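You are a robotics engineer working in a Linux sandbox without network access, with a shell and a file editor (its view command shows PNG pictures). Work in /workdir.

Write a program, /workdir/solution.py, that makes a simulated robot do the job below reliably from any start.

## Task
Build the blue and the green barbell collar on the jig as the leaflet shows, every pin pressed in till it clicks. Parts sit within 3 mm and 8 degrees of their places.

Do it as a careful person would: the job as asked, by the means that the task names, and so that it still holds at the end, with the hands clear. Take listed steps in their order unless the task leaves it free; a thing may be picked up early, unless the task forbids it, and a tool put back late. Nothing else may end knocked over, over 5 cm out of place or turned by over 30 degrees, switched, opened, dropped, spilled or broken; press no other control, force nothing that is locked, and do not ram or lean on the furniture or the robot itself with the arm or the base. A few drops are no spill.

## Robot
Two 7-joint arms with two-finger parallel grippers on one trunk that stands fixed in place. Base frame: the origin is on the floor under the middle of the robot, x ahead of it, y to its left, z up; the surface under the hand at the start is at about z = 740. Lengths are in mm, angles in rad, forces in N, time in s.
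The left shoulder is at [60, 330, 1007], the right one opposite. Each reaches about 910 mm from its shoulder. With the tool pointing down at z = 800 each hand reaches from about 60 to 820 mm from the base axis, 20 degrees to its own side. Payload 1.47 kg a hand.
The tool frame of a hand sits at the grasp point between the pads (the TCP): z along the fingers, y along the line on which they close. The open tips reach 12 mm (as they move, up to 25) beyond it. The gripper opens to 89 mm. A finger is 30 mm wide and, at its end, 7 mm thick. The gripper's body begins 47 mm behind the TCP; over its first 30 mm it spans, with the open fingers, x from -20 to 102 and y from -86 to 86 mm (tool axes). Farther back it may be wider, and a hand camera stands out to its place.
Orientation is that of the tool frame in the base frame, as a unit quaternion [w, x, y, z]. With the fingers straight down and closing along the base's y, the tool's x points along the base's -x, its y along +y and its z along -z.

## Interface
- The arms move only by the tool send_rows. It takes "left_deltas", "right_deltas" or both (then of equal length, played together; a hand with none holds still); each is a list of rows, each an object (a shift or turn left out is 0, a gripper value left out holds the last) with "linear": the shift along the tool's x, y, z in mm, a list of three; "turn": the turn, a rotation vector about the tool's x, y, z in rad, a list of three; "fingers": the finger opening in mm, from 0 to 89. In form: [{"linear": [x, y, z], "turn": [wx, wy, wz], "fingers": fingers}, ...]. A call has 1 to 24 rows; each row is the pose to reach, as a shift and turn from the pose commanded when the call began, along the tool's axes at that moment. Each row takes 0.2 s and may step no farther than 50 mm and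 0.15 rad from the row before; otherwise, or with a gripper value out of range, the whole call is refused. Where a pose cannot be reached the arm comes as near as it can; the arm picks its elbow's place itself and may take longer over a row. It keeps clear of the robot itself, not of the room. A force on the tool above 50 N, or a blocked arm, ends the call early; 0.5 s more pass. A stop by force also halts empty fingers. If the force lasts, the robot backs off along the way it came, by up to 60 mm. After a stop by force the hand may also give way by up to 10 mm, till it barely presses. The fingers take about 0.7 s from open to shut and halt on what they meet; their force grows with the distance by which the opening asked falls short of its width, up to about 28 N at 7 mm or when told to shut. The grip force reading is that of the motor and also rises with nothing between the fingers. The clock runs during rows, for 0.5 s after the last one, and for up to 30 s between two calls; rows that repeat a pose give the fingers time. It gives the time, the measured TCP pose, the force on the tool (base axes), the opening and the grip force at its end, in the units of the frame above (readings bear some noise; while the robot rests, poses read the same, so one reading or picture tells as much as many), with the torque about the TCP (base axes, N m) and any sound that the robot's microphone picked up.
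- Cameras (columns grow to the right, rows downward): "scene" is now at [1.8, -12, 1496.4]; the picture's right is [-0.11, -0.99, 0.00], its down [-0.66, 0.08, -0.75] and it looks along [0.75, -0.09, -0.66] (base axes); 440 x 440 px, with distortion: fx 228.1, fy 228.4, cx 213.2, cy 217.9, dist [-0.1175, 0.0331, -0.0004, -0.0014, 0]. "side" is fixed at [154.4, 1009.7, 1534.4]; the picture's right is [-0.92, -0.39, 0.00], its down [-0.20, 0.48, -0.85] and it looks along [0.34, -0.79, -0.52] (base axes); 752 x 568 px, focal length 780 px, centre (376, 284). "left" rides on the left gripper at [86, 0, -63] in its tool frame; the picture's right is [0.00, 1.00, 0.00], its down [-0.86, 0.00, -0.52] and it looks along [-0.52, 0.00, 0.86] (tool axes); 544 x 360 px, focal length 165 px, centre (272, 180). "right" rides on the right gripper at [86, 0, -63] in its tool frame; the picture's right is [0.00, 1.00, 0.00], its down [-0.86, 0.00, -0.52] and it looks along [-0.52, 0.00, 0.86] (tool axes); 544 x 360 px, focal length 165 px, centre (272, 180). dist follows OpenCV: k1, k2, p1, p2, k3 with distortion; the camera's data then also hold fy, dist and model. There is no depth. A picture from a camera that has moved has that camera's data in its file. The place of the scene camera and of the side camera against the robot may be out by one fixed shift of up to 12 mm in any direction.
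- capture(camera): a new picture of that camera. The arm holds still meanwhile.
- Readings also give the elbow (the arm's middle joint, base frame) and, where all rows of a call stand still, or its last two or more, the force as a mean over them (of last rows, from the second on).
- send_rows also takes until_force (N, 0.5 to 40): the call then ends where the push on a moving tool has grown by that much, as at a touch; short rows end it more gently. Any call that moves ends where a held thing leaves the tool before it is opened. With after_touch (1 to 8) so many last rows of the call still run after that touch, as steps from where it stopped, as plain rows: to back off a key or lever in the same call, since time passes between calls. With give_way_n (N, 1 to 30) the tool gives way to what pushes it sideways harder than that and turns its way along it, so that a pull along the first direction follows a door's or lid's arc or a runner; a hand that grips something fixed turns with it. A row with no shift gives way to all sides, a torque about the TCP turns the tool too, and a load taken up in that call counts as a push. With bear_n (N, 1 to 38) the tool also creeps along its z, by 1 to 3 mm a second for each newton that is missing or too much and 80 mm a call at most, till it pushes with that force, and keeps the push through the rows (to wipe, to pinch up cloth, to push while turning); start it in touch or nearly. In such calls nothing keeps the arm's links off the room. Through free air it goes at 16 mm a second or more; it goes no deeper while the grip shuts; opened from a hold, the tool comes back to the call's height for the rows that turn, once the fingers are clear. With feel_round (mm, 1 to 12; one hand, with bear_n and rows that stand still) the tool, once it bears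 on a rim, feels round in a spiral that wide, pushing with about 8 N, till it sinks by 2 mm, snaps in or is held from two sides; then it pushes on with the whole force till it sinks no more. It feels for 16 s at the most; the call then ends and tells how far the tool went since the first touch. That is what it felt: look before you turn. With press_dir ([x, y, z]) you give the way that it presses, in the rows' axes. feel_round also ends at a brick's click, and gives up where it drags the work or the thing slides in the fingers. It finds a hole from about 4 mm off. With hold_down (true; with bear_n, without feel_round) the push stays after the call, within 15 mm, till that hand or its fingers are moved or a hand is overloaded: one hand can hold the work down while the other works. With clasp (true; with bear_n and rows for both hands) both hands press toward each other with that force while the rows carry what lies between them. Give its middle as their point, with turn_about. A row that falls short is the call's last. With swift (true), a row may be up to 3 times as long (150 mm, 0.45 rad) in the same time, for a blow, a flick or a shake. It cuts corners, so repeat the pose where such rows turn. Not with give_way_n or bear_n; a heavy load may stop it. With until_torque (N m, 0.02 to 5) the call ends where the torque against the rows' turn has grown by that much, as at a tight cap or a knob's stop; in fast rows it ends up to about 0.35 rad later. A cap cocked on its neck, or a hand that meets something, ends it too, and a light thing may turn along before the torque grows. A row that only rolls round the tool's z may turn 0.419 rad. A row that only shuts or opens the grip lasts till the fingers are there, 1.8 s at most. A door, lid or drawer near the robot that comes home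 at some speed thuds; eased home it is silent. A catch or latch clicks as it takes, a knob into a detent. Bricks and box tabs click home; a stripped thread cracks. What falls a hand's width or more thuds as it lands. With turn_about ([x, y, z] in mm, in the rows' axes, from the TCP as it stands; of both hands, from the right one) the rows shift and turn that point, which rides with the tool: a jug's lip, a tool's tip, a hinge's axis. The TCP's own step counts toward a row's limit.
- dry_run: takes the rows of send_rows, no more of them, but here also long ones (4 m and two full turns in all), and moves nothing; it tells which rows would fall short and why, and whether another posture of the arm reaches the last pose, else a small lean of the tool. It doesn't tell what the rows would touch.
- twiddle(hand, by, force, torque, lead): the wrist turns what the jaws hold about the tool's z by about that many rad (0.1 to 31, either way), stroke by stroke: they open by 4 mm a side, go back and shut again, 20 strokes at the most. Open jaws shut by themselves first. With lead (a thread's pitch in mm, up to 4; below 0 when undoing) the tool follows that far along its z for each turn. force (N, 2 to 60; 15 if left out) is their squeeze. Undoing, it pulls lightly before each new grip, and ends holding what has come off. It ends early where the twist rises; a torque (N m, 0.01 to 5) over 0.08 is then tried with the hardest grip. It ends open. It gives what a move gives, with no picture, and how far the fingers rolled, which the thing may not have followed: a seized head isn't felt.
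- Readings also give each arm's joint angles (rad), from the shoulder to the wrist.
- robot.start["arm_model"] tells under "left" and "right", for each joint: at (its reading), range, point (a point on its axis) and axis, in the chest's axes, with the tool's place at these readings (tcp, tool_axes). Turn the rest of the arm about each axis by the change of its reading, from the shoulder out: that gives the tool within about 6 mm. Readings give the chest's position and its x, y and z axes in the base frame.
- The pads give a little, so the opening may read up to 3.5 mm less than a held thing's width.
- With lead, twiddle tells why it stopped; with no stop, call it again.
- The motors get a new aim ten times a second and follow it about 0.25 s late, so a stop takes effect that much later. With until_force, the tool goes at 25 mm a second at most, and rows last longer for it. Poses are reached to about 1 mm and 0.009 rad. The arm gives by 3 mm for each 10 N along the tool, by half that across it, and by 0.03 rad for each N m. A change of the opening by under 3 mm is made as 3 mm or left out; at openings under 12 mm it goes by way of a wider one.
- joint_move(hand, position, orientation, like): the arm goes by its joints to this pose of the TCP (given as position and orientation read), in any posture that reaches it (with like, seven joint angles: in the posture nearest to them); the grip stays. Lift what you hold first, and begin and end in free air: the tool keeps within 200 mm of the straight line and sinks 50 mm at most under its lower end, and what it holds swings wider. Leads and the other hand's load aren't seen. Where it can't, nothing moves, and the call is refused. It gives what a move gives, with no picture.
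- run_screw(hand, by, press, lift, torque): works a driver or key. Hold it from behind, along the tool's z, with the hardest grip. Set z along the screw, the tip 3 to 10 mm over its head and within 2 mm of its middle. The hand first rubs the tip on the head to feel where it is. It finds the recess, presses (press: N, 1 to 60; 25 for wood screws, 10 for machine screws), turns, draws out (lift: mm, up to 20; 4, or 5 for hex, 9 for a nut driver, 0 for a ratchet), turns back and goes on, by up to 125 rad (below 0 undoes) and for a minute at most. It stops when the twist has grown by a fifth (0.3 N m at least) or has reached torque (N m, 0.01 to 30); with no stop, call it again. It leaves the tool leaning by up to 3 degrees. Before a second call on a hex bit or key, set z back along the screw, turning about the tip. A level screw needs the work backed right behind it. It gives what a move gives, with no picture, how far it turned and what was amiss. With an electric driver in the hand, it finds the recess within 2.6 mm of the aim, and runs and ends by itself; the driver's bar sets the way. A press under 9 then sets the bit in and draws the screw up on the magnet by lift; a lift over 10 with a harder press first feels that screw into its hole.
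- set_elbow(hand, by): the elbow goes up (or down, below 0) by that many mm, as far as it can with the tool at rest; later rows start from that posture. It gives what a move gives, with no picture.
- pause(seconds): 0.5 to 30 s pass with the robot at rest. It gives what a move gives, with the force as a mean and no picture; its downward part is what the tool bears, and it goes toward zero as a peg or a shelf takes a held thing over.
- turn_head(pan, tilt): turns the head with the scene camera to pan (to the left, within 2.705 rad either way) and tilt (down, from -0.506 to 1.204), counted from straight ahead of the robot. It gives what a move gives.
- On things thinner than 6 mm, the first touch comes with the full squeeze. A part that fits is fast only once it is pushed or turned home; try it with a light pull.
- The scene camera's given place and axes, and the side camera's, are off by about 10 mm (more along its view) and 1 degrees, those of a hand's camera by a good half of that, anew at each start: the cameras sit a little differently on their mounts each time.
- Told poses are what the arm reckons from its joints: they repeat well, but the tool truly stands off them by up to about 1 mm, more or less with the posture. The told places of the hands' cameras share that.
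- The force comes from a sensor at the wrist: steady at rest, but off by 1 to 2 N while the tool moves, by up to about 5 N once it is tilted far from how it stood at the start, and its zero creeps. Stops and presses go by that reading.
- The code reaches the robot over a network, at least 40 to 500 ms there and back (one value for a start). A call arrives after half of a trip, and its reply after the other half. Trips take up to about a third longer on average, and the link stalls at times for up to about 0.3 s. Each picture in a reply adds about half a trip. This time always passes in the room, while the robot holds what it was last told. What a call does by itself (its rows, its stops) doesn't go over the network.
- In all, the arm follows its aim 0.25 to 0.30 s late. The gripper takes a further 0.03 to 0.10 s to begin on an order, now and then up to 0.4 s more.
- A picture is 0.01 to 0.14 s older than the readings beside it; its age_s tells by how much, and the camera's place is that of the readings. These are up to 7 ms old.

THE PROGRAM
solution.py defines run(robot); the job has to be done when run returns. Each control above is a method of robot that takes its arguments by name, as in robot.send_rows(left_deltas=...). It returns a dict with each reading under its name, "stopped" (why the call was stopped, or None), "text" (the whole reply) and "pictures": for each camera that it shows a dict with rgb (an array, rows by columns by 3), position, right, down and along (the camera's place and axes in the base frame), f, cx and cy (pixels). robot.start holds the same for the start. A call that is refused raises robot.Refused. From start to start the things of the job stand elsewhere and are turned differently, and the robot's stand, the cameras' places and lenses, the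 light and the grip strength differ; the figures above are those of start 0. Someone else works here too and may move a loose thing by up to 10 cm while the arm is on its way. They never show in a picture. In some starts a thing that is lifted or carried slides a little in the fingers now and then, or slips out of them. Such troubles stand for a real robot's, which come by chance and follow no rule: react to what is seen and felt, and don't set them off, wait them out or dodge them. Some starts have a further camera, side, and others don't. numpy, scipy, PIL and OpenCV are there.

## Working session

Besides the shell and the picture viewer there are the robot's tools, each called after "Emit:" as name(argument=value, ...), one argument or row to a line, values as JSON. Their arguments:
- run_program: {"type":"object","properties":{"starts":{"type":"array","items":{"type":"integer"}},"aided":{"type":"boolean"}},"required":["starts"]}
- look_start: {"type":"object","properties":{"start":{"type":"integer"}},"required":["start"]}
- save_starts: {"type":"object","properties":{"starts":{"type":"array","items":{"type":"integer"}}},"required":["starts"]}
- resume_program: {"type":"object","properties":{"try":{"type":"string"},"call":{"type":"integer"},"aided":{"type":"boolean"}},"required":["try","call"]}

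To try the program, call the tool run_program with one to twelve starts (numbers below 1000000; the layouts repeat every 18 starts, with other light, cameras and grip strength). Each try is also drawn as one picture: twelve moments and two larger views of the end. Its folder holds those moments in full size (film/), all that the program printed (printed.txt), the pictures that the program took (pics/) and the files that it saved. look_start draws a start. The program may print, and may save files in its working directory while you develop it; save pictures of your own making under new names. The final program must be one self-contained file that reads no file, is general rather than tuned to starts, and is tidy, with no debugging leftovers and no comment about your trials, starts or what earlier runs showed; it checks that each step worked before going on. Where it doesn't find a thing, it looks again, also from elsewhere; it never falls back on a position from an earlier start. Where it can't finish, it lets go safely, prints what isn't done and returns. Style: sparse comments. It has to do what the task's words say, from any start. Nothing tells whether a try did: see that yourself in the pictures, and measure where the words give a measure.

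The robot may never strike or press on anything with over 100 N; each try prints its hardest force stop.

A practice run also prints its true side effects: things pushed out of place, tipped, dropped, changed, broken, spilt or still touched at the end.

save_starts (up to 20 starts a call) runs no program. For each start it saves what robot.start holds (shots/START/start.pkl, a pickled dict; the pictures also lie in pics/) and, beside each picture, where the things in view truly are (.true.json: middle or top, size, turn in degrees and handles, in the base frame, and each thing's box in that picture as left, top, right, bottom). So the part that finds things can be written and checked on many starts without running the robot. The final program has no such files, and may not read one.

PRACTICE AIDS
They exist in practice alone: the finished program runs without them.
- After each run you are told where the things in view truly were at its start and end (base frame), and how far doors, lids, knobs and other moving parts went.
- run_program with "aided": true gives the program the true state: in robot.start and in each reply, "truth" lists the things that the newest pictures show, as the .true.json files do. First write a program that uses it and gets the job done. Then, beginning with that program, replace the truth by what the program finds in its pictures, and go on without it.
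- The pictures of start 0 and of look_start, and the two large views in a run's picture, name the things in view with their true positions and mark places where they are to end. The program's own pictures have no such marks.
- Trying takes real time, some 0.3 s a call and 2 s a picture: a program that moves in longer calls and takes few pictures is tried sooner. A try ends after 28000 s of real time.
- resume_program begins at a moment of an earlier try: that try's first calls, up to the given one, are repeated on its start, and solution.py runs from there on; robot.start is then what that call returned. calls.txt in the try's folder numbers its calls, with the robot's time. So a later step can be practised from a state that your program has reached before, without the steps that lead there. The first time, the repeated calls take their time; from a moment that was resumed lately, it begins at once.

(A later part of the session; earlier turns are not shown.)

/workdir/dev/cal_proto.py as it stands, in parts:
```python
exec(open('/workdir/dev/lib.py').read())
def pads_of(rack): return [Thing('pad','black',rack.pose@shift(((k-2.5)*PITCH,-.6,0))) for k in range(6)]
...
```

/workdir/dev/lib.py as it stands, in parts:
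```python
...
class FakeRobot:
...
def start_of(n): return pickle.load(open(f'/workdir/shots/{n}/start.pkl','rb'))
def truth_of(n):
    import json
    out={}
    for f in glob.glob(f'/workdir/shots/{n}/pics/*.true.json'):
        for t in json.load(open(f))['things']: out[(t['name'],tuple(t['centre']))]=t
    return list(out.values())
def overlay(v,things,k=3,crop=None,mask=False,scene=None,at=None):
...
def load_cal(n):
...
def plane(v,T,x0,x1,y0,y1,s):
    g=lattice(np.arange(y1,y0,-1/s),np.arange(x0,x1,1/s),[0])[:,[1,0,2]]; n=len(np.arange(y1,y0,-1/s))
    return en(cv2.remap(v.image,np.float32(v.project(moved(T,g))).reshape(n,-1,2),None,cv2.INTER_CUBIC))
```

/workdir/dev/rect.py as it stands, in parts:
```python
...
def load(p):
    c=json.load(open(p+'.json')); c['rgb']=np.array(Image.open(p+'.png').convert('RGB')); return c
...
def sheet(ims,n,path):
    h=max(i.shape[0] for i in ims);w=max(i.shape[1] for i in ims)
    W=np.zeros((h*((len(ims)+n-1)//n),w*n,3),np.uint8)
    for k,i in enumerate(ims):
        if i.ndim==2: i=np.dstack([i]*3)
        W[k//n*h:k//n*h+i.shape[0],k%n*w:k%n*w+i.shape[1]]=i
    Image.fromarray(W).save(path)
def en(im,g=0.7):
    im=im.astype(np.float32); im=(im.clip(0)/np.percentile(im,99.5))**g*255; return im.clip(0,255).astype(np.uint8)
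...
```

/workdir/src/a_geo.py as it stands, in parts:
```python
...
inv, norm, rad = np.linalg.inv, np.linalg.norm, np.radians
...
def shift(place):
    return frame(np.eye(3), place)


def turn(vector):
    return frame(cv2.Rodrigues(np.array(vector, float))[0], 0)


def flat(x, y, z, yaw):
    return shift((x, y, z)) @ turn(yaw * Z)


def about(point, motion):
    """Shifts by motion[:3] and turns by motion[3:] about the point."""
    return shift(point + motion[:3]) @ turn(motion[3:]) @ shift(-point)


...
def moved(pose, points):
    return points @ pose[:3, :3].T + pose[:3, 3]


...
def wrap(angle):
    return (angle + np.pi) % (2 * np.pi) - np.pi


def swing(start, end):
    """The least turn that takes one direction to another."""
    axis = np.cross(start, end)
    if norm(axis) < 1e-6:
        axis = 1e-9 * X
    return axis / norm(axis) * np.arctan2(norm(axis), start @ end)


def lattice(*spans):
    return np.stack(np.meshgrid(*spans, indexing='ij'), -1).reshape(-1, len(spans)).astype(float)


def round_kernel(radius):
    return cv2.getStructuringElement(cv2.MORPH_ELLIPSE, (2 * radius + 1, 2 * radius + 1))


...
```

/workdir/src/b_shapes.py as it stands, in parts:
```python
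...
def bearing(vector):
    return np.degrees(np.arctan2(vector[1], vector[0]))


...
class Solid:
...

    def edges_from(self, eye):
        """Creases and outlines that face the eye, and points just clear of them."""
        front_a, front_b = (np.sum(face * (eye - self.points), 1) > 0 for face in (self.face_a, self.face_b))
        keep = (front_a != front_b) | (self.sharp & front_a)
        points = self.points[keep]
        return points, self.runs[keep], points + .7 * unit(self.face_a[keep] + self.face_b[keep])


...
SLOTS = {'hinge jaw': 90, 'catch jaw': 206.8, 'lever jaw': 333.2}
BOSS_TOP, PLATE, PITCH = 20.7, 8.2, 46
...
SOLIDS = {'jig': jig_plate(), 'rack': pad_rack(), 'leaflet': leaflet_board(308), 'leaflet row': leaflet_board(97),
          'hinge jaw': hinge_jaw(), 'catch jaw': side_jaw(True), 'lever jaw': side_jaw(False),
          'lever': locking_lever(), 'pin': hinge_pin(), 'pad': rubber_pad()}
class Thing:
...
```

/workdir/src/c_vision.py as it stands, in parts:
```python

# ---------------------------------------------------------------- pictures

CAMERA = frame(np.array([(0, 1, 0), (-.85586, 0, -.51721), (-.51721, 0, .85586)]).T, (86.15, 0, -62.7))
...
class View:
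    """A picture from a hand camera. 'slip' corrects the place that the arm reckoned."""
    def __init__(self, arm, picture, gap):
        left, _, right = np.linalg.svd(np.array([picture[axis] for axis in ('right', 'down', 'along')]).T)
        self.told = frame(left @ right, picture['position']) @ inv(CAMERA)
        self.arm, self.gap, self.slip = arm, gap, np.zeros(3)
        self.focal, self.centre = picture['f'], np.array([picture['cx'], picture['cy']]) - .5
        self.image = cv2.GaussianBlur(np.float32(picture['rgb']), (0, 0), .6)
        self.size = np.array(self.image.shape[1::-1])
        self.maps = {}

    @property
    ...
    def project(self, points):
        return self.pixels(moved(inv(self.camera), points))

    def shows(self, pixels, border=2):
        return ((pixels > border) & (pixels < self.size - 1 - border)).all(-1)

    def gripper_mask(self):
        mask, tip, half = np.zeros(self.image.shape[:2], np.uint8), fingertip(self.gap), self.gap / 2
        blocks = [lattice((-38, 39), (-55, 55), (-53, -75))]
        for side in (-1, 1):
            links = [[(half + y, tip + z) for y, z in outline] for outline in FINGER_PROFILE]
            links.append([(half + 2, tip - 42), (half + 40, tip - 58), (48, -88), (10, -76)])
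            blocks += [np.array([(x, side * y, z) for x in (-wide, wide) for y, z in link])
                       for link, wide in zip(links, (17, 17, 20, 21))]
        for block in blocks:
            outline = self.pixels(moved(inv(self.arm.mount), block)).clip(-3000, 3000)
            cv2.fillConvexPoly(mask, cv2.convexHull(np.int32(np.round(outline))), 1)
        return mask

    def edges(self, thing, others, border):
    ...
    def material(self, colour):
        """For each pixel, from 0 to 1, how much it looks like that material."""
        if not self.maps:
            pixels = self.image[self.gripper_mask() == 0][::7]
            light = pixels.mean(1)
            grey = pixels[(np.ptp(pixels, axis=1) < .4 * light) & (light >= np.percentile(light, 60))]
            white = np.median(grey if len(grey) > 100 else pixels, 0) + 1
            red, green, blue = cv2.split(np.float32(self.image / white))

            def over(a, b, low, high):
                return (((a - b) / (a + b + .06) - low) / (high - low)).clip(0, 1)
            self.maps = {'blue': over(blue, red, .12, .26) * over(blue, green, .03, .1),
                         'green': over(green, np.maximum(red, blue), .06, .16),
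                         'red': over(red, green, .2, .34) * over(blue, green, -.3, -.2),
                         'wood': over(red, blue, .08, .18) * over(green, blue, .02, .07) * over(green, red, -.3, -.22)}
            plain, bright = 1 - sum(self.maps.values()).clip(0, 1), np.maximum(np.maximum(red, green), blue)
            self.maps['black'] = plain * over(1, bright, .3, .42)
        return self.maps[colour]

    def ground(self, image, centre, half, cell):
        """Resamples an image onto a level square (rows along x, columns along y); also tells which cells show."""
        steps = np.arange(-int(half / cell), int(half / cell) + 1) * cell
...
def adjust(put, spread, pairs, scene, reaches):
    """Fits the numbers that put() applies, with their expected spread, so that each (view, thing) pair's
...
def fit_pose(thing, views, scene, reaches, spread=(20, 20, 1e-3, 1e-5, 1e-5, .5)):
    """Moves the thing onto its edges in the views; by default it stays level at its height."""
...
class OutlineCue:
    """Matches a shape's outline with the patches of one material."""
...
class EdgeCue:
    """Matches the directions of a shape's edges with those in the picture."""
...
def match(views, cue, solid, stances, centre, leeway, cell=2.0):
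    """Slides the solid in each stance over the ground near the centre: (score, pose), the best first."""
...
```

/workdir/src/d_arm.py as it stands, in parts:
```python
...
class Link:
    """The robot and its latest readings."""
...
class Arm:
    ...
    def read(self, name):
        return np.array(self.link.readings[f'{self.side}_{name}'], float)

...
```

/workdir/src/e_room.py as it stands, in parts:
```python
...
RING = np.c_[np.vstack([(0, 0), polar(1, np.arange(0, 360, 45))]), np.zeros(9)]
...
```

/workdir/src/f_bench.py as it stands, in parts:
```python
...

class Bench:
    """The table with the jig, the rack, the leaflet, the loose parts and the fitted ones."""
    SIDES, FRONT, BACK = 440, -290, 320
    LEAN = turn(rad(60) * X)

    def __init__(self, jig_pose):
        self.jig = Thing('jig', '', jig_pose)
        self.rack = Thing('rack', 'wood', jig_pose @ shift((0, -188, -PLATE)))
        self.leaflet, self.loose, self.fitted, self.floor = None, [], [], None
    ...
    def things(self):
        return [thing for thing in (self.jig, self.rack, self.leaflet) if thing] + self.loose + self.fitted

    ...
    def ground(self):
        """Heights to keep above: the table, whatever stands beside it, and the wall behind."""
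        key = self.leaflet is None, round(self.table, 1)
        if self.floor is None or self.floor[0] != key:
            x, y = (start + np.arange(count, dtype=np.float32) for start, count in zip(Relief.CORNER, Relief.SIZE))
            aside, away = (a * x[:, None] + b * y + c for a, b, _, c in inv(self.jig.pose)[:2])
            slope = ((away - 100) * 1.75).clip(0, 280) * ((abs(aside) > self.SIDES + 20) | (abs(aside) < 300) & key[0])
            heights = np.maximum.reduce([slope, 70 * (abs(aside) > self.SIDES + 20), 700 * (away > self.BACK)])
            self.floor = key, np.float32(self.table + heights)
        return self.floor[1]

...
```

```bash
cd /workdir && cat runs/008_start*/log.txt | cut -c1-520
```

```text
  36.7    27 mount left 0.76 [-5.76  1.84  1.52] [674.59  -2.83 750.09]
  47.4    34 touch left 7.9 [674.59  -2.83 750.09] [675.24  67.21 795.11] [-0.6  0.   0.9] clock: 47.4
left_position: [675.1, 66.8, 794.4]
left_orientation: [0.003, -0.259, 0.966, 0.0]
left_force: [-0.6, 0.0, 0.9]
left_wrist_torque: [0.05, -0.05, 0.0]
left_finger_gap: 0.0
left_grip_force: 22.8
left_joint angles: [0.218, 0.902, 0.291, 1.234, -0.269, 1.038, -2.079]
left_elbow: [312.0, 259.0
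  48.2    35 mount left 0.76 [-5.78  1.86  1.61] [674.58  -2.85 750.  ]
 102.7    75 mount right 0.9 [1.37 5.29 0.1 ] [675.16  -2.63 747.93]
 114.9    82 touch right 8.6 [675.16  -2.63 747.93] [674.91 -73.29 793.59] [0.3 0.1 0.5] clock: 114.9
left_position: [380.7, 410.0, 1020.1]
left_orientation: [-0.001, -0.642, 0.767, -0.001]
left_force: [-0.4, -0.1, -0.1]
left_wrist_torque: [0.01, -0.06, 0.0]
left_finger_gap: 88.9
left_grip_force: 0.1
left_joint angles: [-0.452, -0.513, 0.169, 2.36, 0.087, 1.29, -2.077]
left_elbow: [-25.
 115.8    83 mount right 0.89 [ 1.43  5.37 -0.46] [675.23  -2.71 748.48]
  38.8    28 mount left 0.92 [10.9  -2.36 -0.59] [ 673.82 -102.78  749.09]
  48.5    34 touch left 8.1 [ 673.82 -102.78  749.09] [674.23 -32.3  794.2 ] [0.  0.4 0.6] clock: 48.5
left_position: [674.5, -31.9, 793.6]
left_orientation: [-0.001, -0.257, 0.966, 0.0]
left_force: [0.0, 0.4, 0.6]
left_wrist_torque: [0.0, 0.0, 0.0]
left_finger_gap: 0.0
left_grip_force: 22.7
left_joint angles: [0.431, 1.159, 0.257, 0.756, -0.246, 1.25, -2.007]
left_elbow: [317.0, 197.2, 1
  49.5    35 mount left 0.92 [10.89 -2.36 -0.59] [ 673.82 -102.78  749.09]
 103.5    74 mount right 0.89 [ 1.58  1.91 -1.17] [ 675.01 -102.98  748.2 ]
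 116.3    82 touch right 9.3 [ 675.01 -102.98  748.2 ] [ 675.34 -172.54  794.19] [-0.2  0.1  0.8] clock: 116.3
left_position: [382.2, 410.6, 1020.0]
left_orientation: [0.001, -0.64, 0.768, 0.001]
left_force: [0.0, 0.2, -0.5]
left_wrist_torque: [-0.02, 0.0, -0.02]
left_finger_gap: 88.8
left_grip_force: 0.0
left_joint angles: [-0.342, -0.503, 0.08, 2.358, 0.038, 1.285, -2.033]
left_elbow: [-27.9, 
 117.1    83 mount right 0.89 [ 1.7   2.   -2.06] [ 675.11 -103.06  749.07]
```

```bash
cd /workdir && python - <<'E'
s=open('src/b_shapes.py').read()
s=s.replace('''    def edges_from(self, eye):''','''    def rests(self):
        """The ways in which it can lie on the level 0, the usual one first."""
        planes, poses = ConvexHull(self.hull).equations, []
        heights = -planes[:, 3] - planes[:, :3] @ self.middle
        for k in np.argsort(heights + 99 * (planes[:, 2] > -.99)):
            down = planes[k, :3]
            foot = self.middle + down * heights[k]
            if (planes[:, :3] @ foot + planes[:, 3]).max() < .02 and all(pose[2, :3] @ down > -.93 for pose in poses):
                poses.append(shift(-planes[k, 3] * Z) @ turn(swing(down, -Z)))
        return poses

    def edges_from(self, eye):''')
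open('src/b_shapes.py','w').write(s)
s=open('src/c_vision.py').read()
s=s.replace('''    def gripper_mask(self):
        mask, tip''','''    def ray_to(self, pixel, level):
        """The point at that height which the pixel shows."""
        camera = self.camera
        ray = camera[:3, :3] @ np.r_[pixel - self.centre, self.focal]
        return camera[:3, 3] + ray * (level - camera[2, 3]) / min(ray[2], -1)

    def sees(self, points, hidden=None):
        """The share of the points that lie in the picture, and neither behind the gripper nor in the hidden part."""
        pixels = self.project(points)
        free = self.gripper_mask() == 0 if hidden is None else (self.gripper_mask() | hidden) == 0
        return free[tuple(np.int32(np.round(pixels[self.shows(pixels), ::-1])).T)].sum() / len(points)

    def cover(self, things, margin):
        """The pixels that the things take up."""
        mask = np.zeros(self.image.shape[:2], np.uint8)
        for thing in things:
            pixels = self.project(moved(thing.pose, thing.solid.skin))
            mask[tuple(np.int32(np.round(pixels[self.shows(pixels, -.4), ::-1])).T)] = 1
        return cv2.dilate(cv2.morphologyEx(mask, cv2.MORPH_CLOSE, round_kernel(3)), round_kernel(margin))

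    def gripper_mask(self):
        if self.masked[0] is self.arm.mount:
            return self.masked[1]
        mask, tip''')
s=s.replace('''            cv2.fillConvexPoly(mask, cv2.convexHull(np.int32(np.round(outline))), 1)
        return mask''','''            cv2.fillConvexPoly(mask, cv2.convexHull(np.int32(np.round(outline))), 1)
        self.masked = self.arm.mount, mask
        return mask''')
s=s.replace("        self.maps = {}\n","        self.maps, self.masked = {}, (None, None)\n")
open('src/c_vision.py','w').write(s)
E
cat >> src/f_bench.py <<'E'

    def find_leaflet(self, views):
        row = Thing('leaflet row', '', None)
        stances = [self.jig.pose @ flat(0, 0, -PLATE, rad(degrees)) @ self.LEAN for degrees in range(-8, 9, 2)]
        _, row.pose = max((match(views, EdgeCue(), row.solid, stances, self.spot(x, 148), 20, 3)[0] for x in range(-120, 121, 30)),
                          key=lambda found: found[0])
        share, count = fit_pose(row, views, [self.jig], (6, 4, 3, 2))
        LOG('leaflet', share, count, (inv(self.jig.pose) @ row.pose)[:3, 3], bearing((inv(self.jig.pose) @ row.pose)[:3, 0]))
        if share > .4:
            self.leaflet = Thing('leaflet', '', row.pose)

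    def level_at(self, point):
        """The height of the jig's plate or else of the table there."""
        x, y, _ = moved(inv(self.jig.pose), point)
        return self.table + PLATE * (abs(x) < 140 and -78 < y < 62)

    def patches(self, view, colour):
        """Places on the table where the view shows that colour and no known thing accounts for it, with their areas."""
        known = [thing for thing in self.things if thing.colour == colour or thing.kind == 'leaflet']
        mask = np.uint8(view.material(colour) > .5) & ~view.cover(known, 4) & ~view.gripper_mask()
        _, _, stats, centres = cv2.connectedComponentsWithStats(cv2.morphologyEx(mask, cv2.MORPH_OPEN, round_kernel(1)))
        for pixels, centre in zip(stats[1:, 4], centres[1:]):
            spot = view.ray_to(centre, self.table + 15)
            x, y, _ = moved(inv(self.jig.pose), spot)
            distance = norm(spot - view.camera[:3, 3])
            if abs(x) < self.SIDES and self.FRONT < y < self.BACK and distance < 480 and pixels * (distance / view.focal) ** 2 > 200:
                yield pixels, spot

    def best_views(self, views, spot, radius, count=3):
        """The views that show most of the surroundings of the spot, from nearest."""
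        ring = spot + radius * RING
        worth = [view.sees(ring, view.cover([self.leaflet] if self.leaflet else [], 0)) ** 2 / norm(spot - view.camera[:3, 3]) for view in views]
        return [views[k] for k in np.argsort(worth)[::-1][:count] if worth[k] > .3 * max(worth)]

    def agreement(self, thing, views):
        """How well the thing's outline fits the patches of its colour."""
        inside, around = [], []
        for view in views:
            like, free = view.material(thing.colour), view.gripper_mask() == 0
            free &= view.cover([other for other in self.things[3:] if other is not thing], 2) == 0
            core, wider = view.cover([thing], 0) > 0, view.cover([thing], 4) > 0
            inside.append(like[core & free])
            around.append(like[wider & ~core & free])
        inside, around = np.concatenate(inside), np.concatenate(around)
        return inside.mean() - around.mean() if min(len(inside), len(around)) > 30 else 0

    def identify(self, views, spot, colour):
        """The part of that colour that lies at the spot, if one fits there."""
        views, best = self.best_views(views, spot, 35), (0, None)
        for toppled in (False, True):
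            guesses = []
            for kind in KINDS[colour]:
                for rest in RESTS[kind][1:] if toppled else RESTS[kind][:1]:
                    stances = [flat(0, 0, self.level_at(spot), rad(degrees)) @ rest for degrees in range(0, 360, 10)]
                    guesses += [(score, Thing(kind, colour, pose))
                                for score, pose in match(views, OutlineCue(colour), SOLIDS[kind], stances, spot, 36)[:2]]
            for score, thing in sorted(guesses, key=lambda guess: -guess[0])[:4]:
                share, _ = fit_pose(thing, views, self.things, (5, 4, 3, 2, 2))
                agreement = self.agreement(thing, views)
                LOG('  guess', thing.kind, toppled, score, share, agreement, thing.middle)
                best = max(best, (share * agreement, thing), key=lambda pair: pair[0])
            if best[0] > .55:
                break
        return best[1] if best[0] > .4 else None

    def discover(self, views):
        """Adds the coloured parts that the views show and that are not yet known."""
        for colour in KINDS:
            tried = []
            while True:
                patches = [patch for view in views for patch in self.patches(view, colour)
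                           if all(norm(patch[1] - spot) > 25 for spot in tried)]
                if not patches:
                    break
                tried.append(max(patches, key=lambda patch: patch[0])[1])
                thing = self.identify(views, tried[-1], colour)
                LOG('patch', colour, tried[-1], thing and thing.kind)
                if thing:
                    self.loose.append(thing)
E
python - <<'E'
s=open('/workdir/src/f_bench.py').read()
s=s.replace('''class Bench:''','''JAWS = tuple(SLOTS)
KINDS = {'blue': JAWS, 'green': JAWS, 'red': ('lever',)}
RESTS = {kind: SOLIDS[kind].rests() for kind in JAWS + ('lever', 'pad')}


class Bench:''')
open('/workdir/src/f_bench.py','w').write(s)
s=open('/workdir/dev/lib.py').read()
s+='''
def LOG(*a): print(*[round(float(x),2) if isinstance(x,(float,np.floating)) else x for x in a])
OFF={'hinge jaw':(0,25.5),'catch jaw':(-23.7,-12.7),'lever jaw':(23.7,-12.7),'lever':(-18,-36),'pin':(0,0)}
def bench_of(n):
    if n in (0,):
        st,shots,out=pickle.load(open(f'/workdir/runs/008_start{n}/shots.pkl','rb')); L=Link(FakeRobot(st)); arms={h:Arm(L,h) for h in ('left','right')}
        V=[View(arms[h],p,g) for h,p,g in shots]
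        for h in arms:
            arms[h].mount=out[h]['mount']; arms[h].offset=(out['left']['jig']-out[h]['jig'])[:3,3]
        b=Bench(out['left']['jig']); b.rack.pose=out['left']['rack']; return b,V
    st,arms,V,V0,jig,rack=load_cal(n); b=Bench(jig.pose); b.rack.pose=rack.pose
    return b,V0+V
'''
open('/workdir/dev/lib.py','w').write(s)
E
cat > /tmp/t.py <<'E'
exec(open('/workdir/dev/lib.py').read())
for k,r in RESTS.items(): print(k,[np.round(-p[2,:3],2).tolist()+[round(moved(p,SOLIDS[k].middle)[2],1)] for p in r])
L=LOG
for n in (0,1,5,7,9,13):
    b,V=bench_of(n); t=time.time()
    LOG=L
    b.find_leaflet(b.best_views(V,b.spot(-110,130),60,2)+b.best_views(V,b.spot(110,130),60,2)); t1=time.time()
    lines=[]; LOG=lambda *a: lines.append(a)
    b.discover(V); print(n,'t',round(t1-t,1),round(time.time()-t1,1))
    cur=[]
    for a in lines:
        if a[0]=='patch': print(' ',a[1],a[2][:2].round(),a[3],' | '.join('%s%s %.2f %.2f %.2f'%(g[1][:7],'*'*g[2],g[3],g[4],g[5]) for g in sorted(cur,key=lambda g:-g[4]*g[5])[:3])); cur=[]
        else: cur.append(a)
    T=truth_of(n); e=[]
    for th in b.loose:
        c=moved(th.pose,np.r_[OFF[th.kind],0]); tt=min(T,key=lambda t:norm(np.array(t['centre'][:2])-c[:2]))
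        e.append('%s %s %s'%(th.kind in tt['name'],(c[:2]-tt['centre'][:2]).round(1),round(np.degrees(wrap(rad(bearing(th.pose[:3,0])-tt.get('yaw',tt.get('turn'))))),1)))
    print('  ',e)
E
python /tmp/t.py
```

```text
hinge jaw [[-0.0, -0.0, -1.0, np.float64(16.9)], [-0.0, 1.0, -0.0, np.float64(11.9)], [-0.0, -1.0, -0.0, np.float64(14.4)], [-0.0, -0.0, 1.0, np.float64(22.6)], [-0.99, -0.13, -0.0, np.float64(45.1)], [0.99, -0.13, -0.0, np.float64(45.1)]]
catch jaw [[-0.0, -0.0, -1.0, np.float64(19.6)], [-0.95, -0.32, -0.0, np.float64(10.4)], [0.9, 0.44, 0.0, np.float64(14.2)], [-0.0, -0.0, 1.0, np.float64(19.9)], [-0.35, -0.25, 0.9, np.float64(22.0)]]
lever jaw [[-0.0, -0.0, -1.0, np.float64(19.3)], [0.95, -0.32, -0.0, np.float64(10.5)], [-0.9, 0.44, 0.0, np.float64(14.0)], [-0.0, -0.0, 1.0, np.float64(20.2)]]
lever [[-0.0, -0.0, -1.0, np.float64(9.7)], [-0.0, -0.0, 1.0, np.float64(9.7)], [0.33, 0.94, 0.0, np.float64(13.6)], [-0.62, -0.79, -0.0, np.float64(14.3)], [-0.0, -1.0, -0.0, np.float64(15.8)]]
pad [[-0.0, -0.0, -1.0, np.float64(20.0)], [-0.0, -1.0, -0.0, np.float64(3.3)], [-0.0, 1.0, -0.0, np.float64(4.7)], [-0.0, -0.0, 1.0, np.float64(20.0)]]
leaflet 0.64 1062 [ 50.2  114.36  -8.2 ] -3.54
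0 t 2.4 16.7
  blue [697. 266.] None lever j 0.34 0.39 0.31 | hinge j* 0.34 0.37 0.33 | catch j 0.35 0.35 0.34
  blue [699. 202.] catch jaw catch j 0.68 0.72 0.86 | catch j 0.79 0.71 0.86 | hinge j 0.57 0.52 0.58
  blue [817. 202.] hinge jaw hinge j 0.82 0.67 0.90 | hinge j 0.67 0.67 0.90 | lever j 0.60 0.53 0.62
  blue [697. 335.] lever jaw lever j 0.79 0.72 0.85 | lever j 0.62 0.71 0.85 | catch j 0.65 0.40 0.65
  green [ 642. -257.] hinge jaw hinge j 0.64 0.90 0.74 | hinge j 0.66 0.90 0.74 | lever j 0.55 0.69 0.54
  green [ 528. -383.] lever jaw lever j 0.74 0.91 0.79 | lever j 0.64 0.91 0.79 | hinge j 0.55 0.62 0.53
  green [ 805. -353.] catch jaw catch j 0.64 0.74 0.67 | catch j 0.68 0.73 0.67 | hinge j* 0.59 0.65 0.60
  red [549. 190.] None lever 0.40 0.71 0.45 | lever 0.47 0.70 0.45 | lever* 0.37 0.43 0.32
  red [ 447. -268.] lever lever 0.67 0.84 0.75 | lever 0.57 0.83 0.75
  red [574. 182.] None lever 0.54 0.65 0.49 | lever 0.48 0.64 0.49 | lever* 0.44 0.42 0.35
  red [600. 164.] None lever 0.35 0.43 0.38 | lever* 0.33 0.37 0.32 | lever* 0.27 0.29 0.34
   ['True [-0.4  0.3] -0.2', 'True [-0.   0.1] -0.4', 'True [-0.9  0.7] -0.1', 'True [-1.4  0. ] 0.4', 'True [-1.2  0.5] 0.1', 'True [-1.9  0.6] 0.0', 'True [-2.1  1.1] 1.1']
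leaflet 0.67 1009 [-54.54 123.3   -8.2 ] -0.0
1 t 2.3 11.9
  blue [621. 114.] catch jaw catch j 0.81 0.89 0.91 | catch j 0.70 0.89 0.91 | hinge j 0.61 0.63 0.63
  blue [493. 154.] lever jaw lever j 0.86 0.92 0.92 | lever j 0.67 0.92 0.92 | hinge j 0.60 0.64 0.61
  blue [717. 115.] hinge jaw hinge j 0.81 0.88 0.91 | hinge j 0.78 0.88 0.91 | lever j 0.65 0.61 0.66
  green [ 762. -342.] lever jaw lever j 0.66 0.75 0.78 | lever j 0.67 0.75 0.78 | catch j 0.55 0.53 0.58
  green [ 564. -376.] hinge jaw hinge j 0.61 0.72 0.67 | hinge j 0.64 0.72 0.67 | lever j* 0.53 0.60 0.51
  green [ 803. -463.] catch jaw catch j 0.63 0.73 0.77 | catch j 0.54 0.72 0.77 | hinge j 0.46 0.51 0.49
  red [ 610. -451.] lever lever 0.63 0.59 0.78 | lever 0.59 0.59 0.78 | lever* 0.55 0.41 0.62
  red [538. 239.] lever lever 0.58 0.92 0.64 | lever 0.50 0.92 0.64
   ['True [ 0.5 -0.3] 0.4', 'True [ 0.4 -0.6] -0.7', 'True [ 0.8 -1. ] -0.4', 'True [-0.3 -1.1] -0.6', 'True [-0.9 -0.4] -0.6', 'True [-1.2 -0.8] -0.3', 'True [0.4 1.2] 0.7', 'True [ 0.8 -1.6] 1.1']
leaflet 0.3 1174 [-107.91  102.93   -8.2 ] -7.8
5 t 2.5 99.7
  blue [561. 280.] lever jaw lever j 0.76 0.87 0.91 | lever j 0.76 0.87 0.91 | catch j 0.69 0.66 0.71
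  blue [442. 171.] hinge jaw hinge j 0.83 0.88 0.91 | hinge j 0.76 0.88 0.91 | lever j 0.68 0.68 0.66
  blue [711. 260.] catch jaw catch j 0.77 0.86 0.89 | catch j 0.84 0.85 0.89 | hinge j 0.61 0.63 0.64
  blue [810.  52.] None lever j* 0.11 0.42 0.14 | hinge j 0.13 0.36 0.15 | hinge j 0.13 0.37 0.14
  blue [758. -80.] None catch j* 0.11 0.34 0.10 | lever j* 0.12 0.25 0.09 | hinge j 0.11 0.28 0.08
  blue [ 762. -140.] None hinge j* 0.10 0.29 0.08 | lever j 0.09 0.31 0.07 | catch j* 0.10 0.30 0.06
  blue [ 785. -128.] None catch j 0.09 0.22 0.10 | catch j 0.08 0.24 0.08 | lever j 0.08 0.25 0.05
  blue [769.  59.] None hinge j* 0.20 0.42 0.20 | hinge j* 0.19 0.42 0.20 | hinge j* 0.19 0.42 0.20
  blue [ 737. -103.] None catch j* 0.12 0.30 0.10 | hinge j 0.11 0.32 0.08 | lever j* 0.12 0.30 0.08
  blue [729. -73.] None catch j* 0.11 0.34 0.10 | hinge j 0.11 0.34 0.08 | catch j* 0.12 0.32 0.08
  blue [787.  82.] None hinge j* 0.17 0.44 0.24 | lever j* 0.17 0.47 0.22 | hinge j* 0.17 0.40 0.24
  blue [803. 140.] None hinge j 0.08 0.44 0.03 | hinge j 0.07 0.38 0.03 | catch j 0.07 0.40 0.03
  blue [813. -62.] None catch j* 0.06 0.35 0.07 | catch j 0.05 0.38 0.06 | catch j 0.05 0.37 0.06
  blue [811. -99.] None hinge j 0.09 0.32 0.10 | hinge j 0.09 0.33 0.09 | catch j 0.06 0.35 0.07
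  blue [774. 117.] None hinge j* 0.17 0.41 0.24 | hinge j* 0.19 0.42 0.21 | hinge j* 0.18 0.35 0.21
  green [ 625. -273.] catch jaw catch j 0.74 0.88 0.75 | catch j 0.57 0.88 0.75 | hinge j 0.52 0.60 0.51
  green [ 410. -462.] lever jaw lever j 0.61 0.77 0.73 | lever j 0.66 0.77 0.73 | hinge j 0.48 0.56 0.51
  green [ 701. -447.] hinge jaw hinge j 0.76 0.83 0.82 | hinge j 0.73 0.83 0.82 | catch j 0.61 0.46 0.62
  green [ 769. -152.] None lever j* 0.11 0.30 0.10 | lever j* 0.11 0.24 0.12 | catch j 0.09 0.24 0.08
  green [755.  37.] None hinge j* 0.09 0.39 0.14 | hinge j* 0.11 0.39 0.13 | hinge j* 0.11 0.40 0.13
  green [ 737. -175.] None lever j* 0.12 0.37 0.11 | hinge j 0.11 0.34 0.11 | lever j 0.10 0.32 0.10
  green [744.  -1.] None hinge j* 0.11 0.42 0.14 | lever j 0.10 0.41 0.14 | catch j 0.11 0.41 0.13
  green [740.  64.] None lever j 0.09 0.42 0.14 | hinge j* 0.11 0.40 0.14 | lever j 0.09 0.45 0.12
  green [ 763. -238.] None lever j* 0.02 0.24 0.01 | hinge j 0.02 0.23 0.01 | hinge j 0.02 0.24 0.01
  green [ 748. -134.] None hinge j* 0.08 0.35 0.12 | hinge j 0.09 0.29 0.10 | hinge j* 0.09 0.30 0.09
  green [775.   6.] None hinge j 0.13 0.44 0.08 | hinge j 0.11 0.44 0.06 | catch j* 0.10 0.45 0.04
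  green [ 775. -178.] None hinge j* 0.10 0.36 0.09 | catch j* 0.10 0.34 0.09 | lever j* 0.10 0.40 0.07
  green [ 802. -195.] None hinge j 0.05 0.22 0.04 | lever j 0.05 0.28 0.03 | hinge j 0.05 0.21 0.03
  green [ 830. -163.] None hinge j 0.04 0.33 0.05 | lever j* 0.04 0.31 0.05 | hinge j 0.04 0.30 0.04
  green [788.  40.] None lever j 0.07 0.35 0.08 | catch j* 0.08 0.33 0.08 | catch j* 0.08 0.31 0.08
  green [798.  92.] None lever j 0.11 0.37 0.00 | lever j 0.11 0.44 0.00 | catch j 0.10 0.35 0.00
  green [763.  71.] None hinge j* 0.09 0.41 0.14 | hinge j* 0.09 0.42 0.13 | hinge j* 0.09 0.39 0.14
  red [ 391. -327.] lever lever 0.62 0.67 0.72 | lever 0.52 0.67 0.72 | lever* 0.53 0.40 0.62
  red [581. 172.] lever lever 0.56 0.76 0.65 | lever 0.57 0.76 0.65 | lever* 0.53 0.46 0.57
  red [748.  61.] None lever* 0.13 0.46 0.16 | lever* 0.12 0.42 0.15 | lever* 0.12 0.43 0.15
  red [722. -73.] None lever* 0.06 0.37 0.06 | lever* 0.06 0.34 0.06 | lever* 0.07 0.35 0.05
  red [785.  87.] None lever* 0.13 0.43 0.15 | lever* 0.12 0.43 0.15 | lever* 0.13 0.43 0.14
  red [753.  29.] None lever* 0.07 0.39 0.09 | lever 0.06 0.40 0.08 | lever 0.06 0.39 0.08
  red [ 717. -148.] None lever 0.07 0.31 0.07 | lever* 0.06 0.31 0.06 | lever 0.06 0.30 0.06
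  red [761.  96.] None lever* 0.12 0.44 0.16 | lever* 0.12 0.42 0.15 | lever* 0.11 0.42 0.15
  red [778.  32.] None lever* 0.06 0.36 0.10 | lever 0.06 0.39 0.08 | lever* 0.06 0.39 0.08
  red [ 724. -100.] None lever* 0.06 0.33 0.07 | lever 0.06 0.31 0.07 | lever* 0.06 0.33 0.06
  red [785. 156.] None lever* 0.05 0.37 0.05 | lever 0.05 0.42 0.04 | lever* 0.06 0.49 0.01
   ['True [ 0.4 -0.3] -0.5', 'True [ 0.8 -1.4] 0.3', 'True [-0.7 -1.3] -0.2', 'True [0.4 1. ] -0.3', 'True [-0.1 -0.3] -0.4', 'True [-0.1 -1. ] -0.4', 'True [-0.5 -0.1] 1.1', 'True [-0.1 -2.6] 0.8']
leaflet 0.67 973 [  0.58 121.62  -8.2 ] 0.2
7 t 3.3 13.3
  blue [681. 208.] catch jaw catch j 0.53 0.87 0.88 | catch j 0.61 0.87 0.88 | hinge j 0.49 0.68 0.62
  blue [706. 289.] hinge jaw hinge j 0.70 0.88 0.90 | hinge j 0.60 0.88 0.90 | catch j 0.54 0.62 0.64
  blue [744. 346.] lever jaw lever j 0.75 0.89 0.86 | lever j 0.74 0.88 0.86 | hinge j 0.56 0.63 0.60
  green [ 563. -181.] lever jaw lever j 0.69 0.76 0.82 | lever j 0.62 0.76 0.82 | hinge j 0.53 0.48 0.57
  green [ 676. -246.] hinge jaw hinge j 0.65 0.81 0.72 | hinge j 0.62 0.81 0.72 | catch j 0.53 0.61 0.52
  green [ 802. -399.] catch jaw catch j 0.73 0.71 0.76 | catch j 0.75 0.70 0.76 | hinge j* 0.65 0.60 0.70
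  red [ 603. -331.] lever lever 0.60 0.80 0.67 | lever 0.57 0.80 0.67 | lever* 0.55 0.52 0.54
  red [623. 338.] None lever 0.38 0.83 0.39 | lever 0.47 0.83 0.39 | lever* 0.43 0.50 0.35
  red [614. 365.] None lever 0.46 0.83 0.39 | lever 0.37 0.83 0.39 | lever* 0.43 0.50 0.36
   ['True [ 0.3 -1.6] -0.3', 'True [ 0. -1.] -0.4', 'True [-0.3 -3. ] 0.1', 'True [ 0.2 -1.6] -0.0', 'True [-0.1 -1.9] -0.2', 'True [ 0.  -1.4] -0.9', 'True [ 0.2 -0.7] 0.8']
leaflet 0.76 1099 [  0.79 122.04  -8.2 ] 0.25
9 t 3.1 13.1
  blue [678. 184.] lever jaw lever j 0.81 0.72 0.89 | lever j 0.75 0.72 0.89 | hinge j 0.64 0.48 0.64
  blue [571.  83.] hinge jaw hinge j 0.81 0.74 0.82 | hinge j 0.64 0.50 0.61 | lever j 0.62 0.54 0.56
  blue [478. 211.] catch jaw catch j 0.75 0.59 0.86 | catch j 0.65 0.58 0.87 | hinge j* 0.57 0.55 0.68
  green [ 692. -178.] hinge jaw hinge j 0.66 0.89 0.80 | hinge j 0.73 0.89 0.80 | lever j 0.54 0.61 0.58
  green [ 582. -257.] catch jaw catch j 0.55 0.91 0.69 | catch j 0.67 0.91 0.69 | hinge j 0.47 0.66 0.50
  green [ 578. -370.] lever jaw lever j 0.67 0.89 0.77 | lever j 0.70 0.89 0.77 | hinge j 0.59 0.67 0.59
  red [ 499. -207.] lever lever 0.66 0.88 0.79 | lever 0.68 0.88 0.79
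  red [847. 306.] None lever 0.51 0.65 0.55 | lever 0.54 0.64 0.55 | lever* 0.52 0.55 0.52
  red [827. 282.] lever lever 0.51 0.69 0.60 | lever 0.49 0.68 0.60 | lever* 0.47 0.48 0.56
   ['True [0.1 1.1] 0.2', 'True [ 0.6 -0.2] -0.5', 'True [0.9 0. ] 0.5', 'True [0.  0.6] -0.1', 'True [-0.6  0.1] 0.2', 'True [0.8 0.8] 0.1', 'True [ 1.  -0.5] 1.4', 'True [ 0.  -0.6] 2.6']
leaflet 0.73 1136 [  0.37 121.45  -8.2 ] 0.14
13 t 2.7 12.6
  blue [505.  53.] hinge jaw hinge j 0.84 0.90 0.92 | hinge j 0.71 0.90 0.92 | catch j 0.64 0.60 0.62
  blue [372. 188.] catch jaw catch j 0.62 0.89 0.88 | catch j 0.82 0.88 0.88 | hinge j 0.61 0.58 0.62
  blue [668. 228.] lever jaw lever j 0.72 0.82 0.90 | lever j 0.79 0.82 0.90 | catch j 0.60 0.58 0.68
  green [ 515. -373.] catch jaw catch j 0.73 0.60 0.81 | catch j 0.65 0.59 0.81 | hinge j* 0.60 0.48 0.65
  green [ 482. -477.] lever jaw lever j 0.70 0.66 0.77 | lever j 0.62 0.66 0.77 | hinge j* 0.54 0.52 0.63
  green [ 617. -504.] hinge jaw hinge j 0.67 0.76 0.78 | hinge j 0.64 0.76 0.78 | catch j 0.56 0.42 0.62
  red [ 386. -479.] lever lever 0.70 0.77 0.74 | lever 0.55 0.42 0.61
  red [385.  54.] lever lever 0.64 0.85 0.69 | lever 0.59 0.85 0.69
   ['True [0.5 0.4] 0.1', 'True [1.2 0.5] 0.1', 'True [0.9 0.1] 0.4', 'True [ 0.9 -0.3] 0.2', 'True [1.1 0.9] -0.4', 'True [ 0.2 -0.1] -0.2', 'True [ 1.3 -0.1] 1.8', 'True [2.3 1.6] 2.1']
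```

```bash
cd /workdir && cat > /tmp/t.py <<'E'
exec(open('/workdir/dev/lib.py').read())
LOG=lambda *a:None
ims=[]
for n,sp in ((0,(560,187)),(7,(620,350)),(13,(385,54)),(9,(499,-207))):
    b,V=bench_of(n); spot=np.r_[sp,755.]
    W=b.best_views(V,spot,35)
    s,p=match(W,OutlineCue('red'),SOLIDS['lever'],[flat(0,0,b.table,rad(d)) for d in range(0,360,10)],spot,36)[0]
    th=Thing('lever','red',p); print(fit_pose(th,W,b.things,(5,4,3,2,2)))
    for v in W[:2]:
        ims.append(overlay(v,[th],4,400))
        m=v.cover([th],0)>0; px=v.image[m]; print(n,np.percentile((px[:,0]-px[:,1])/(px[:,0]+px[:,1]),[10,30,50,70,90]),np.percentile(v.material('red')[m],[10,30,50,70,90]))
b,V=bench_of(5)
for v in V[:2]+[V[9],V[21]]: ims.append(cv2.resize(en(v.image),(400,265)))
sheet(ims,4,'/workdir/v/a.png')
E
python /tmp/t.py
```

```text
(np.float64(0.6460513796384396), 1051)
0 [0.11 0.17 0.18 0.29 0.39] [0.   0.   0.   0.65 1.  ]
0 [0.16 0.3  0.34 0.36 0.37] [0.  0.8 1.  1.  1. ]
(np.float64(0.8323232323232324), 990)
7 [0.15 0.27 0.32 0.35 0.37] [0.   0.48 0.84 1.   1.  ]
7 [0.14 0.2  0.21 0.22 0.28] [0.   0.03 0.09 0.16 0.48]
(np.float64(0.8415559772296015), 1054)
13 [0.15 0.27 0.34 0.35 0.37] [0.   0.54 0.97 1.   1.  ]
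13 [0.15 0.24 0.27 0.37 0.46] [0.   0.4  0.61 1.   1.  ]
(np.float64(0.8828451882845189), 956)
9 [0.17 0.26 0.29 0.31 0.33] [0.   0.54 0.71 0.83 0.96]
9 [0.26 0.37 0.38 0.4  0.42] [0.42 1.   1.   1.   1.  ]
```

View /workdir/v/a.png

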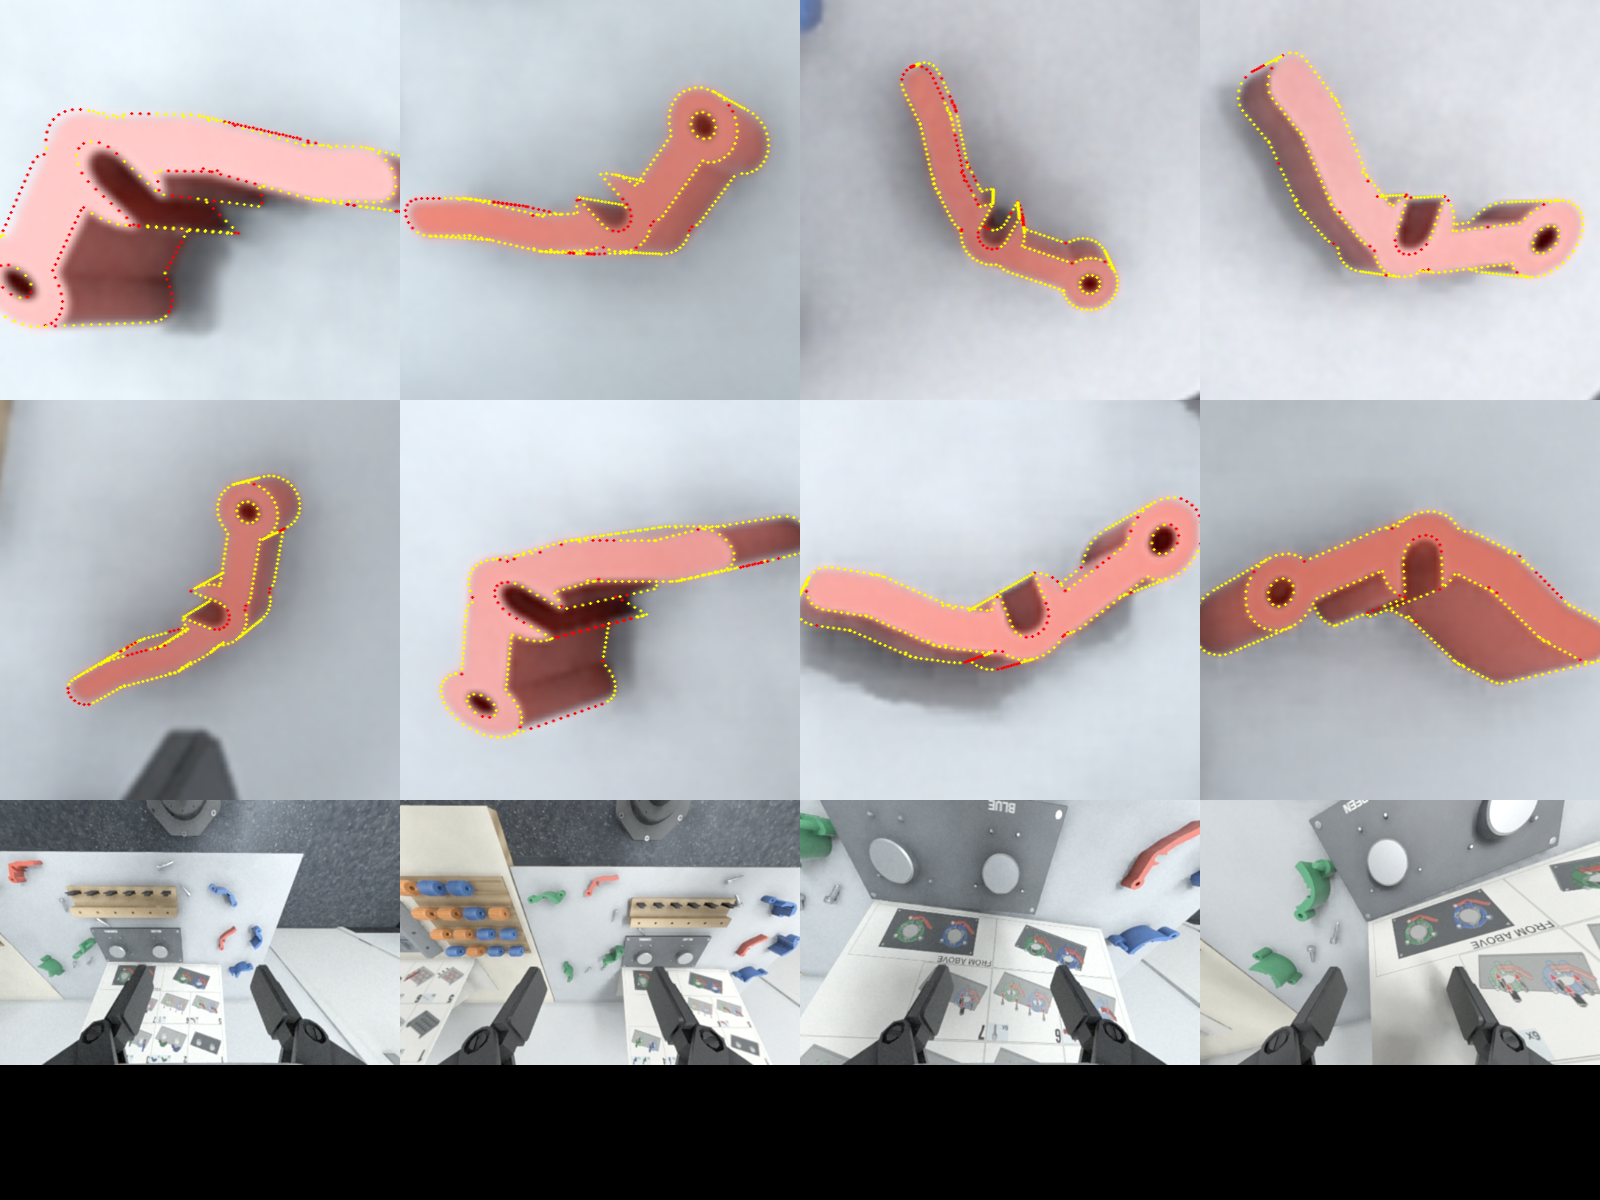

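```bash
cd /workdir && python - <<'E'
s=open('src/c_vision.py').read()
s=s.replace("'red': over(red, green, .2, .34) * over(blue, green, -.3, -.2),","'red': over(red, green, .07, .16) * over(blue - .25 * green, green - .25 * red, -.06, 0),")
open('src/c_vision.py','w').write(s)
s=open('src/f_bench.py').read()
s=s.replace('''        _, row.pose = max((match(views, EdgeCue(), row.solid, stances, self.spot(x, 148), 20, 3)[0] for x in range(-120, 121, 30)),
                          key=lambda found: found[0])''','''        _, row.pose = max((match(views, EdgeCue(), row.solid, stances, self.spot(*place), 24, 3)[0]
                           for place in lattice(range(-120, 121, 40), (105, 145, 185))), key=lambda found: found[0])''')
s=s.replace("((away - 100) * 1.75)","((away - 62) * 1.75)")
open('src/f_bench.py','w').write(s)
E
cat > /tmp/t.py <<'E'
exec(open('/workdir/dev/lib.py').read())
ims=[]
for n in range(18):
    st=start_of(n); L=Link(FakeRobot(st)); V=[View(Arm(L,h),st['pictures'][h],89) for h in ('left','right')]
    T=truth_of(n); pads=np.array([t['centre'] for t in T if t['name']=='rubber pad']); J=flat(pads[:,0].mean()+188,pads[:,1].mean(),748,-np.pi/2)
    b=Bench(J)
    for v in V:
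        s,p=match([v],EdgeCue(),SOLIDS['jig'],[J],b.jig.middle,45,3)[0]; v.slip=(J-p)[:3,3]; s0=v.slip
        def put(x): v.arm.mount=CAMERA@about(0*X,x)
        adjust(put,[8,8,8,.02,.02,.02],[(v,b.jig),(v,b.rack)],[b.jig,b.rack],(6,4,3,2))
    print(n,J[:2,3],end=' '); b.find_leaflet(V)
    P=J@shift((0,0,-8)); im=np.hstack([plane(V[0],P,-560,0,-340,400,.24),plane(V[1],P,0,560,-340,400,.24)])
    for x in (-440,440): im[:,int((x+560)*.24)]=(255,0,0)
    for y in (-290,320): im[int((400-y)*.24)]=(255,0,0)
    ims.append(im)
sheet(ims,6,'/workdir/v/a.png')
E
python /tmp/t.py
```

```text
0 [675.  -3.] leaflet 0.73 617 [ 50.7  112.76  -8.2 ] -3.07
1 [ 675. -103.] leaflet 0.68 553 [-55.68 121.31  -8.2 ] 1.01
2 [625.  47.] leaflet 0.66 555 [  1.36 121.68  -8.2 ] 0.36
3 [575.  -3.] leaflet 0.7 704 [  1.84 121.74  -8.2 ] 0.85
4 [575. -53.] leaflet 0.75 749 [ -0.08 121.18  -8.2 ] 0.55
5 [ 625. -103.] leaflet 0.6 601 [-73.65  69.75  -8.2 ] -1.33
6 [ 575. -103.] leaflet 0.73 822 [-98.47  84.34  -8.2 ] 2.1
7 [675.  -3.] leaflet 0.66 592 [  0.12 122.01  -8.2 ] 1.17
8 [ 575. -103.] leaflet 0.79 732 [  0.68 125.18  -8.2 ] -0.56
9 [675.  -3.] leaflet 0.68 608 [ -1.76 122.17  -8.2 ] 0.51
10 [ 575. -103.] leaflet 0.72 716 [ 11.92 101.38  -8.2 ] 0.18
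11 [575.  47.] leaflet 0.76 712 [  0.34 121.19  -8.2 ] 0.77
12 [575.  47.] leaflet 0.69 736 [  0.28 124.52  -8.2 ] -0.39
13 [ 525. -153.] leaflet 0.7 842 [  0.49 121.58  -8.2 ] 0.68
14 [575.  47.] leaflet 0.72 820 [ 35.28 120.84  -8.2 ] -0.13
15 [575.  -3.] leaflet 0.71 795 [-59.65 125.46  -8.2 ] 0.81
16 [575.  -3.] leaflet 0.77 614 [ 57.27 125.59  -8.2 ] 0.16
17 [525. -53.] leaflet 0.7 781 [  0.11 121.33  -8.2 ] 0.64
```

View /workdir/v/a.png

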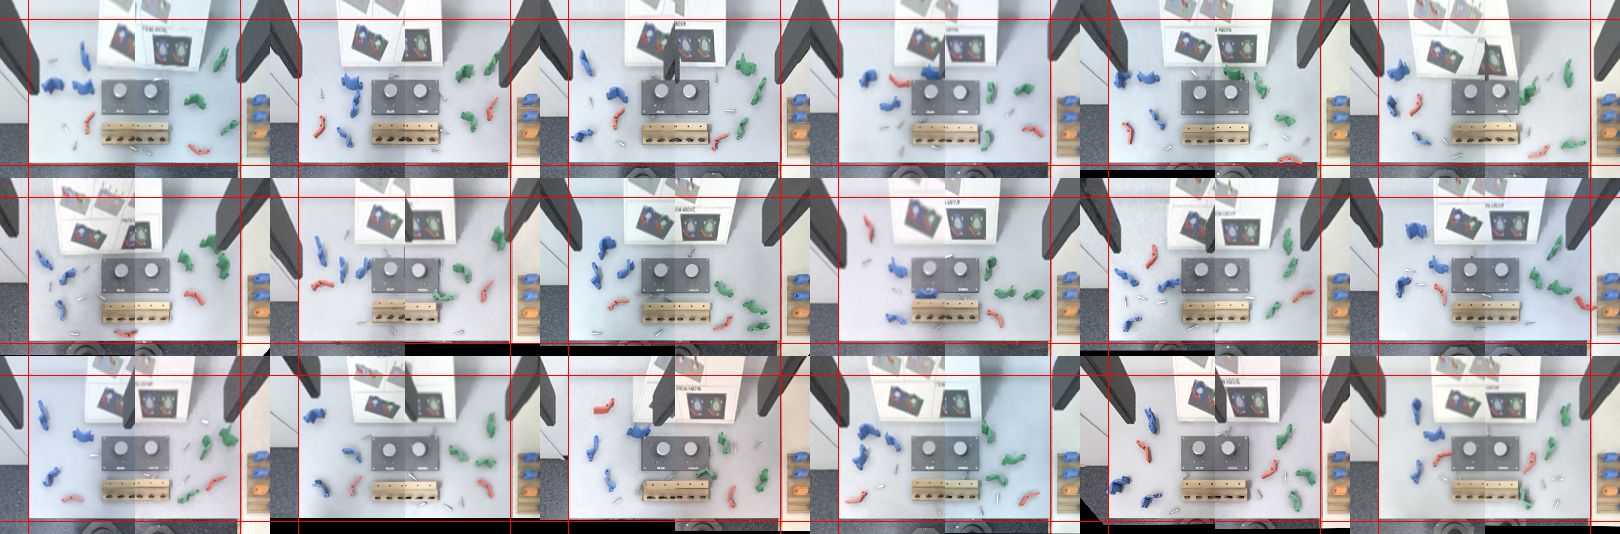

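```bash
cd /workdir && python - <<'E'
s=open('src/c_vision.py').read()
s=s.replace('''            self.maps['black'] = plain * over(1, bright, .3, .42)
''','''            self.maps['black'] = plain * over(1, bright, .3, .42)
            light = np.uint8(self.image.mean(2).clip(0, 255))
            level = np.float32(cv2.medianBlur(light, 27))
            self.maps['steel'] = plain * (cv2.GaussianBlur(abs(light - level), (0, 0), 1) / (level + 30) / .06 - .4).clip(0, 1)
''')
open('src/c_vision.py','w').write(s)
E
cat > /tmp/t.py <<'E'
exec(open('/workdir/dev/lib.py').read())
LOG=lambda *a:None
ims=[]; B={}
for n in (0,1,5,7,9,13):
    b,V=bench_of(n); b.find_leaflet(V[:2]+b.best_views(V[2:],b.spot(-110,130),60,1)+b.best_views(V[2:],b.spot(110,130),60,1)); b.discover(V); print(n,len(b.loose),b.leaflet is not None)
    B[n]=(b.leaflet.pose,[(t.kind,t.colour,t.pose) for t in b.loose])
    for v in (V[3],V[12]):
        m=v.material('steel')*(1-v.cover(b.things[1:],4))*(1-v.gripper_mask())
        ims.append(en(v.image)); ims.append(np.uint8(m*255))
pickle.dump(B,open('/workdir/dev/parts.pkl','wb'))
sheet([cv2.resize(i,None,fx=.7,fy=.7,interpolation=cv2.INTER_AREA) for i in ims[:8]+ims[16:20]],4,'/workdir/v/a.png')
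E
python /tmp/t.py
```

```text
0 8 True
1 8 True
5 8 True
7 8 True
9 8 True
13 8 True
```

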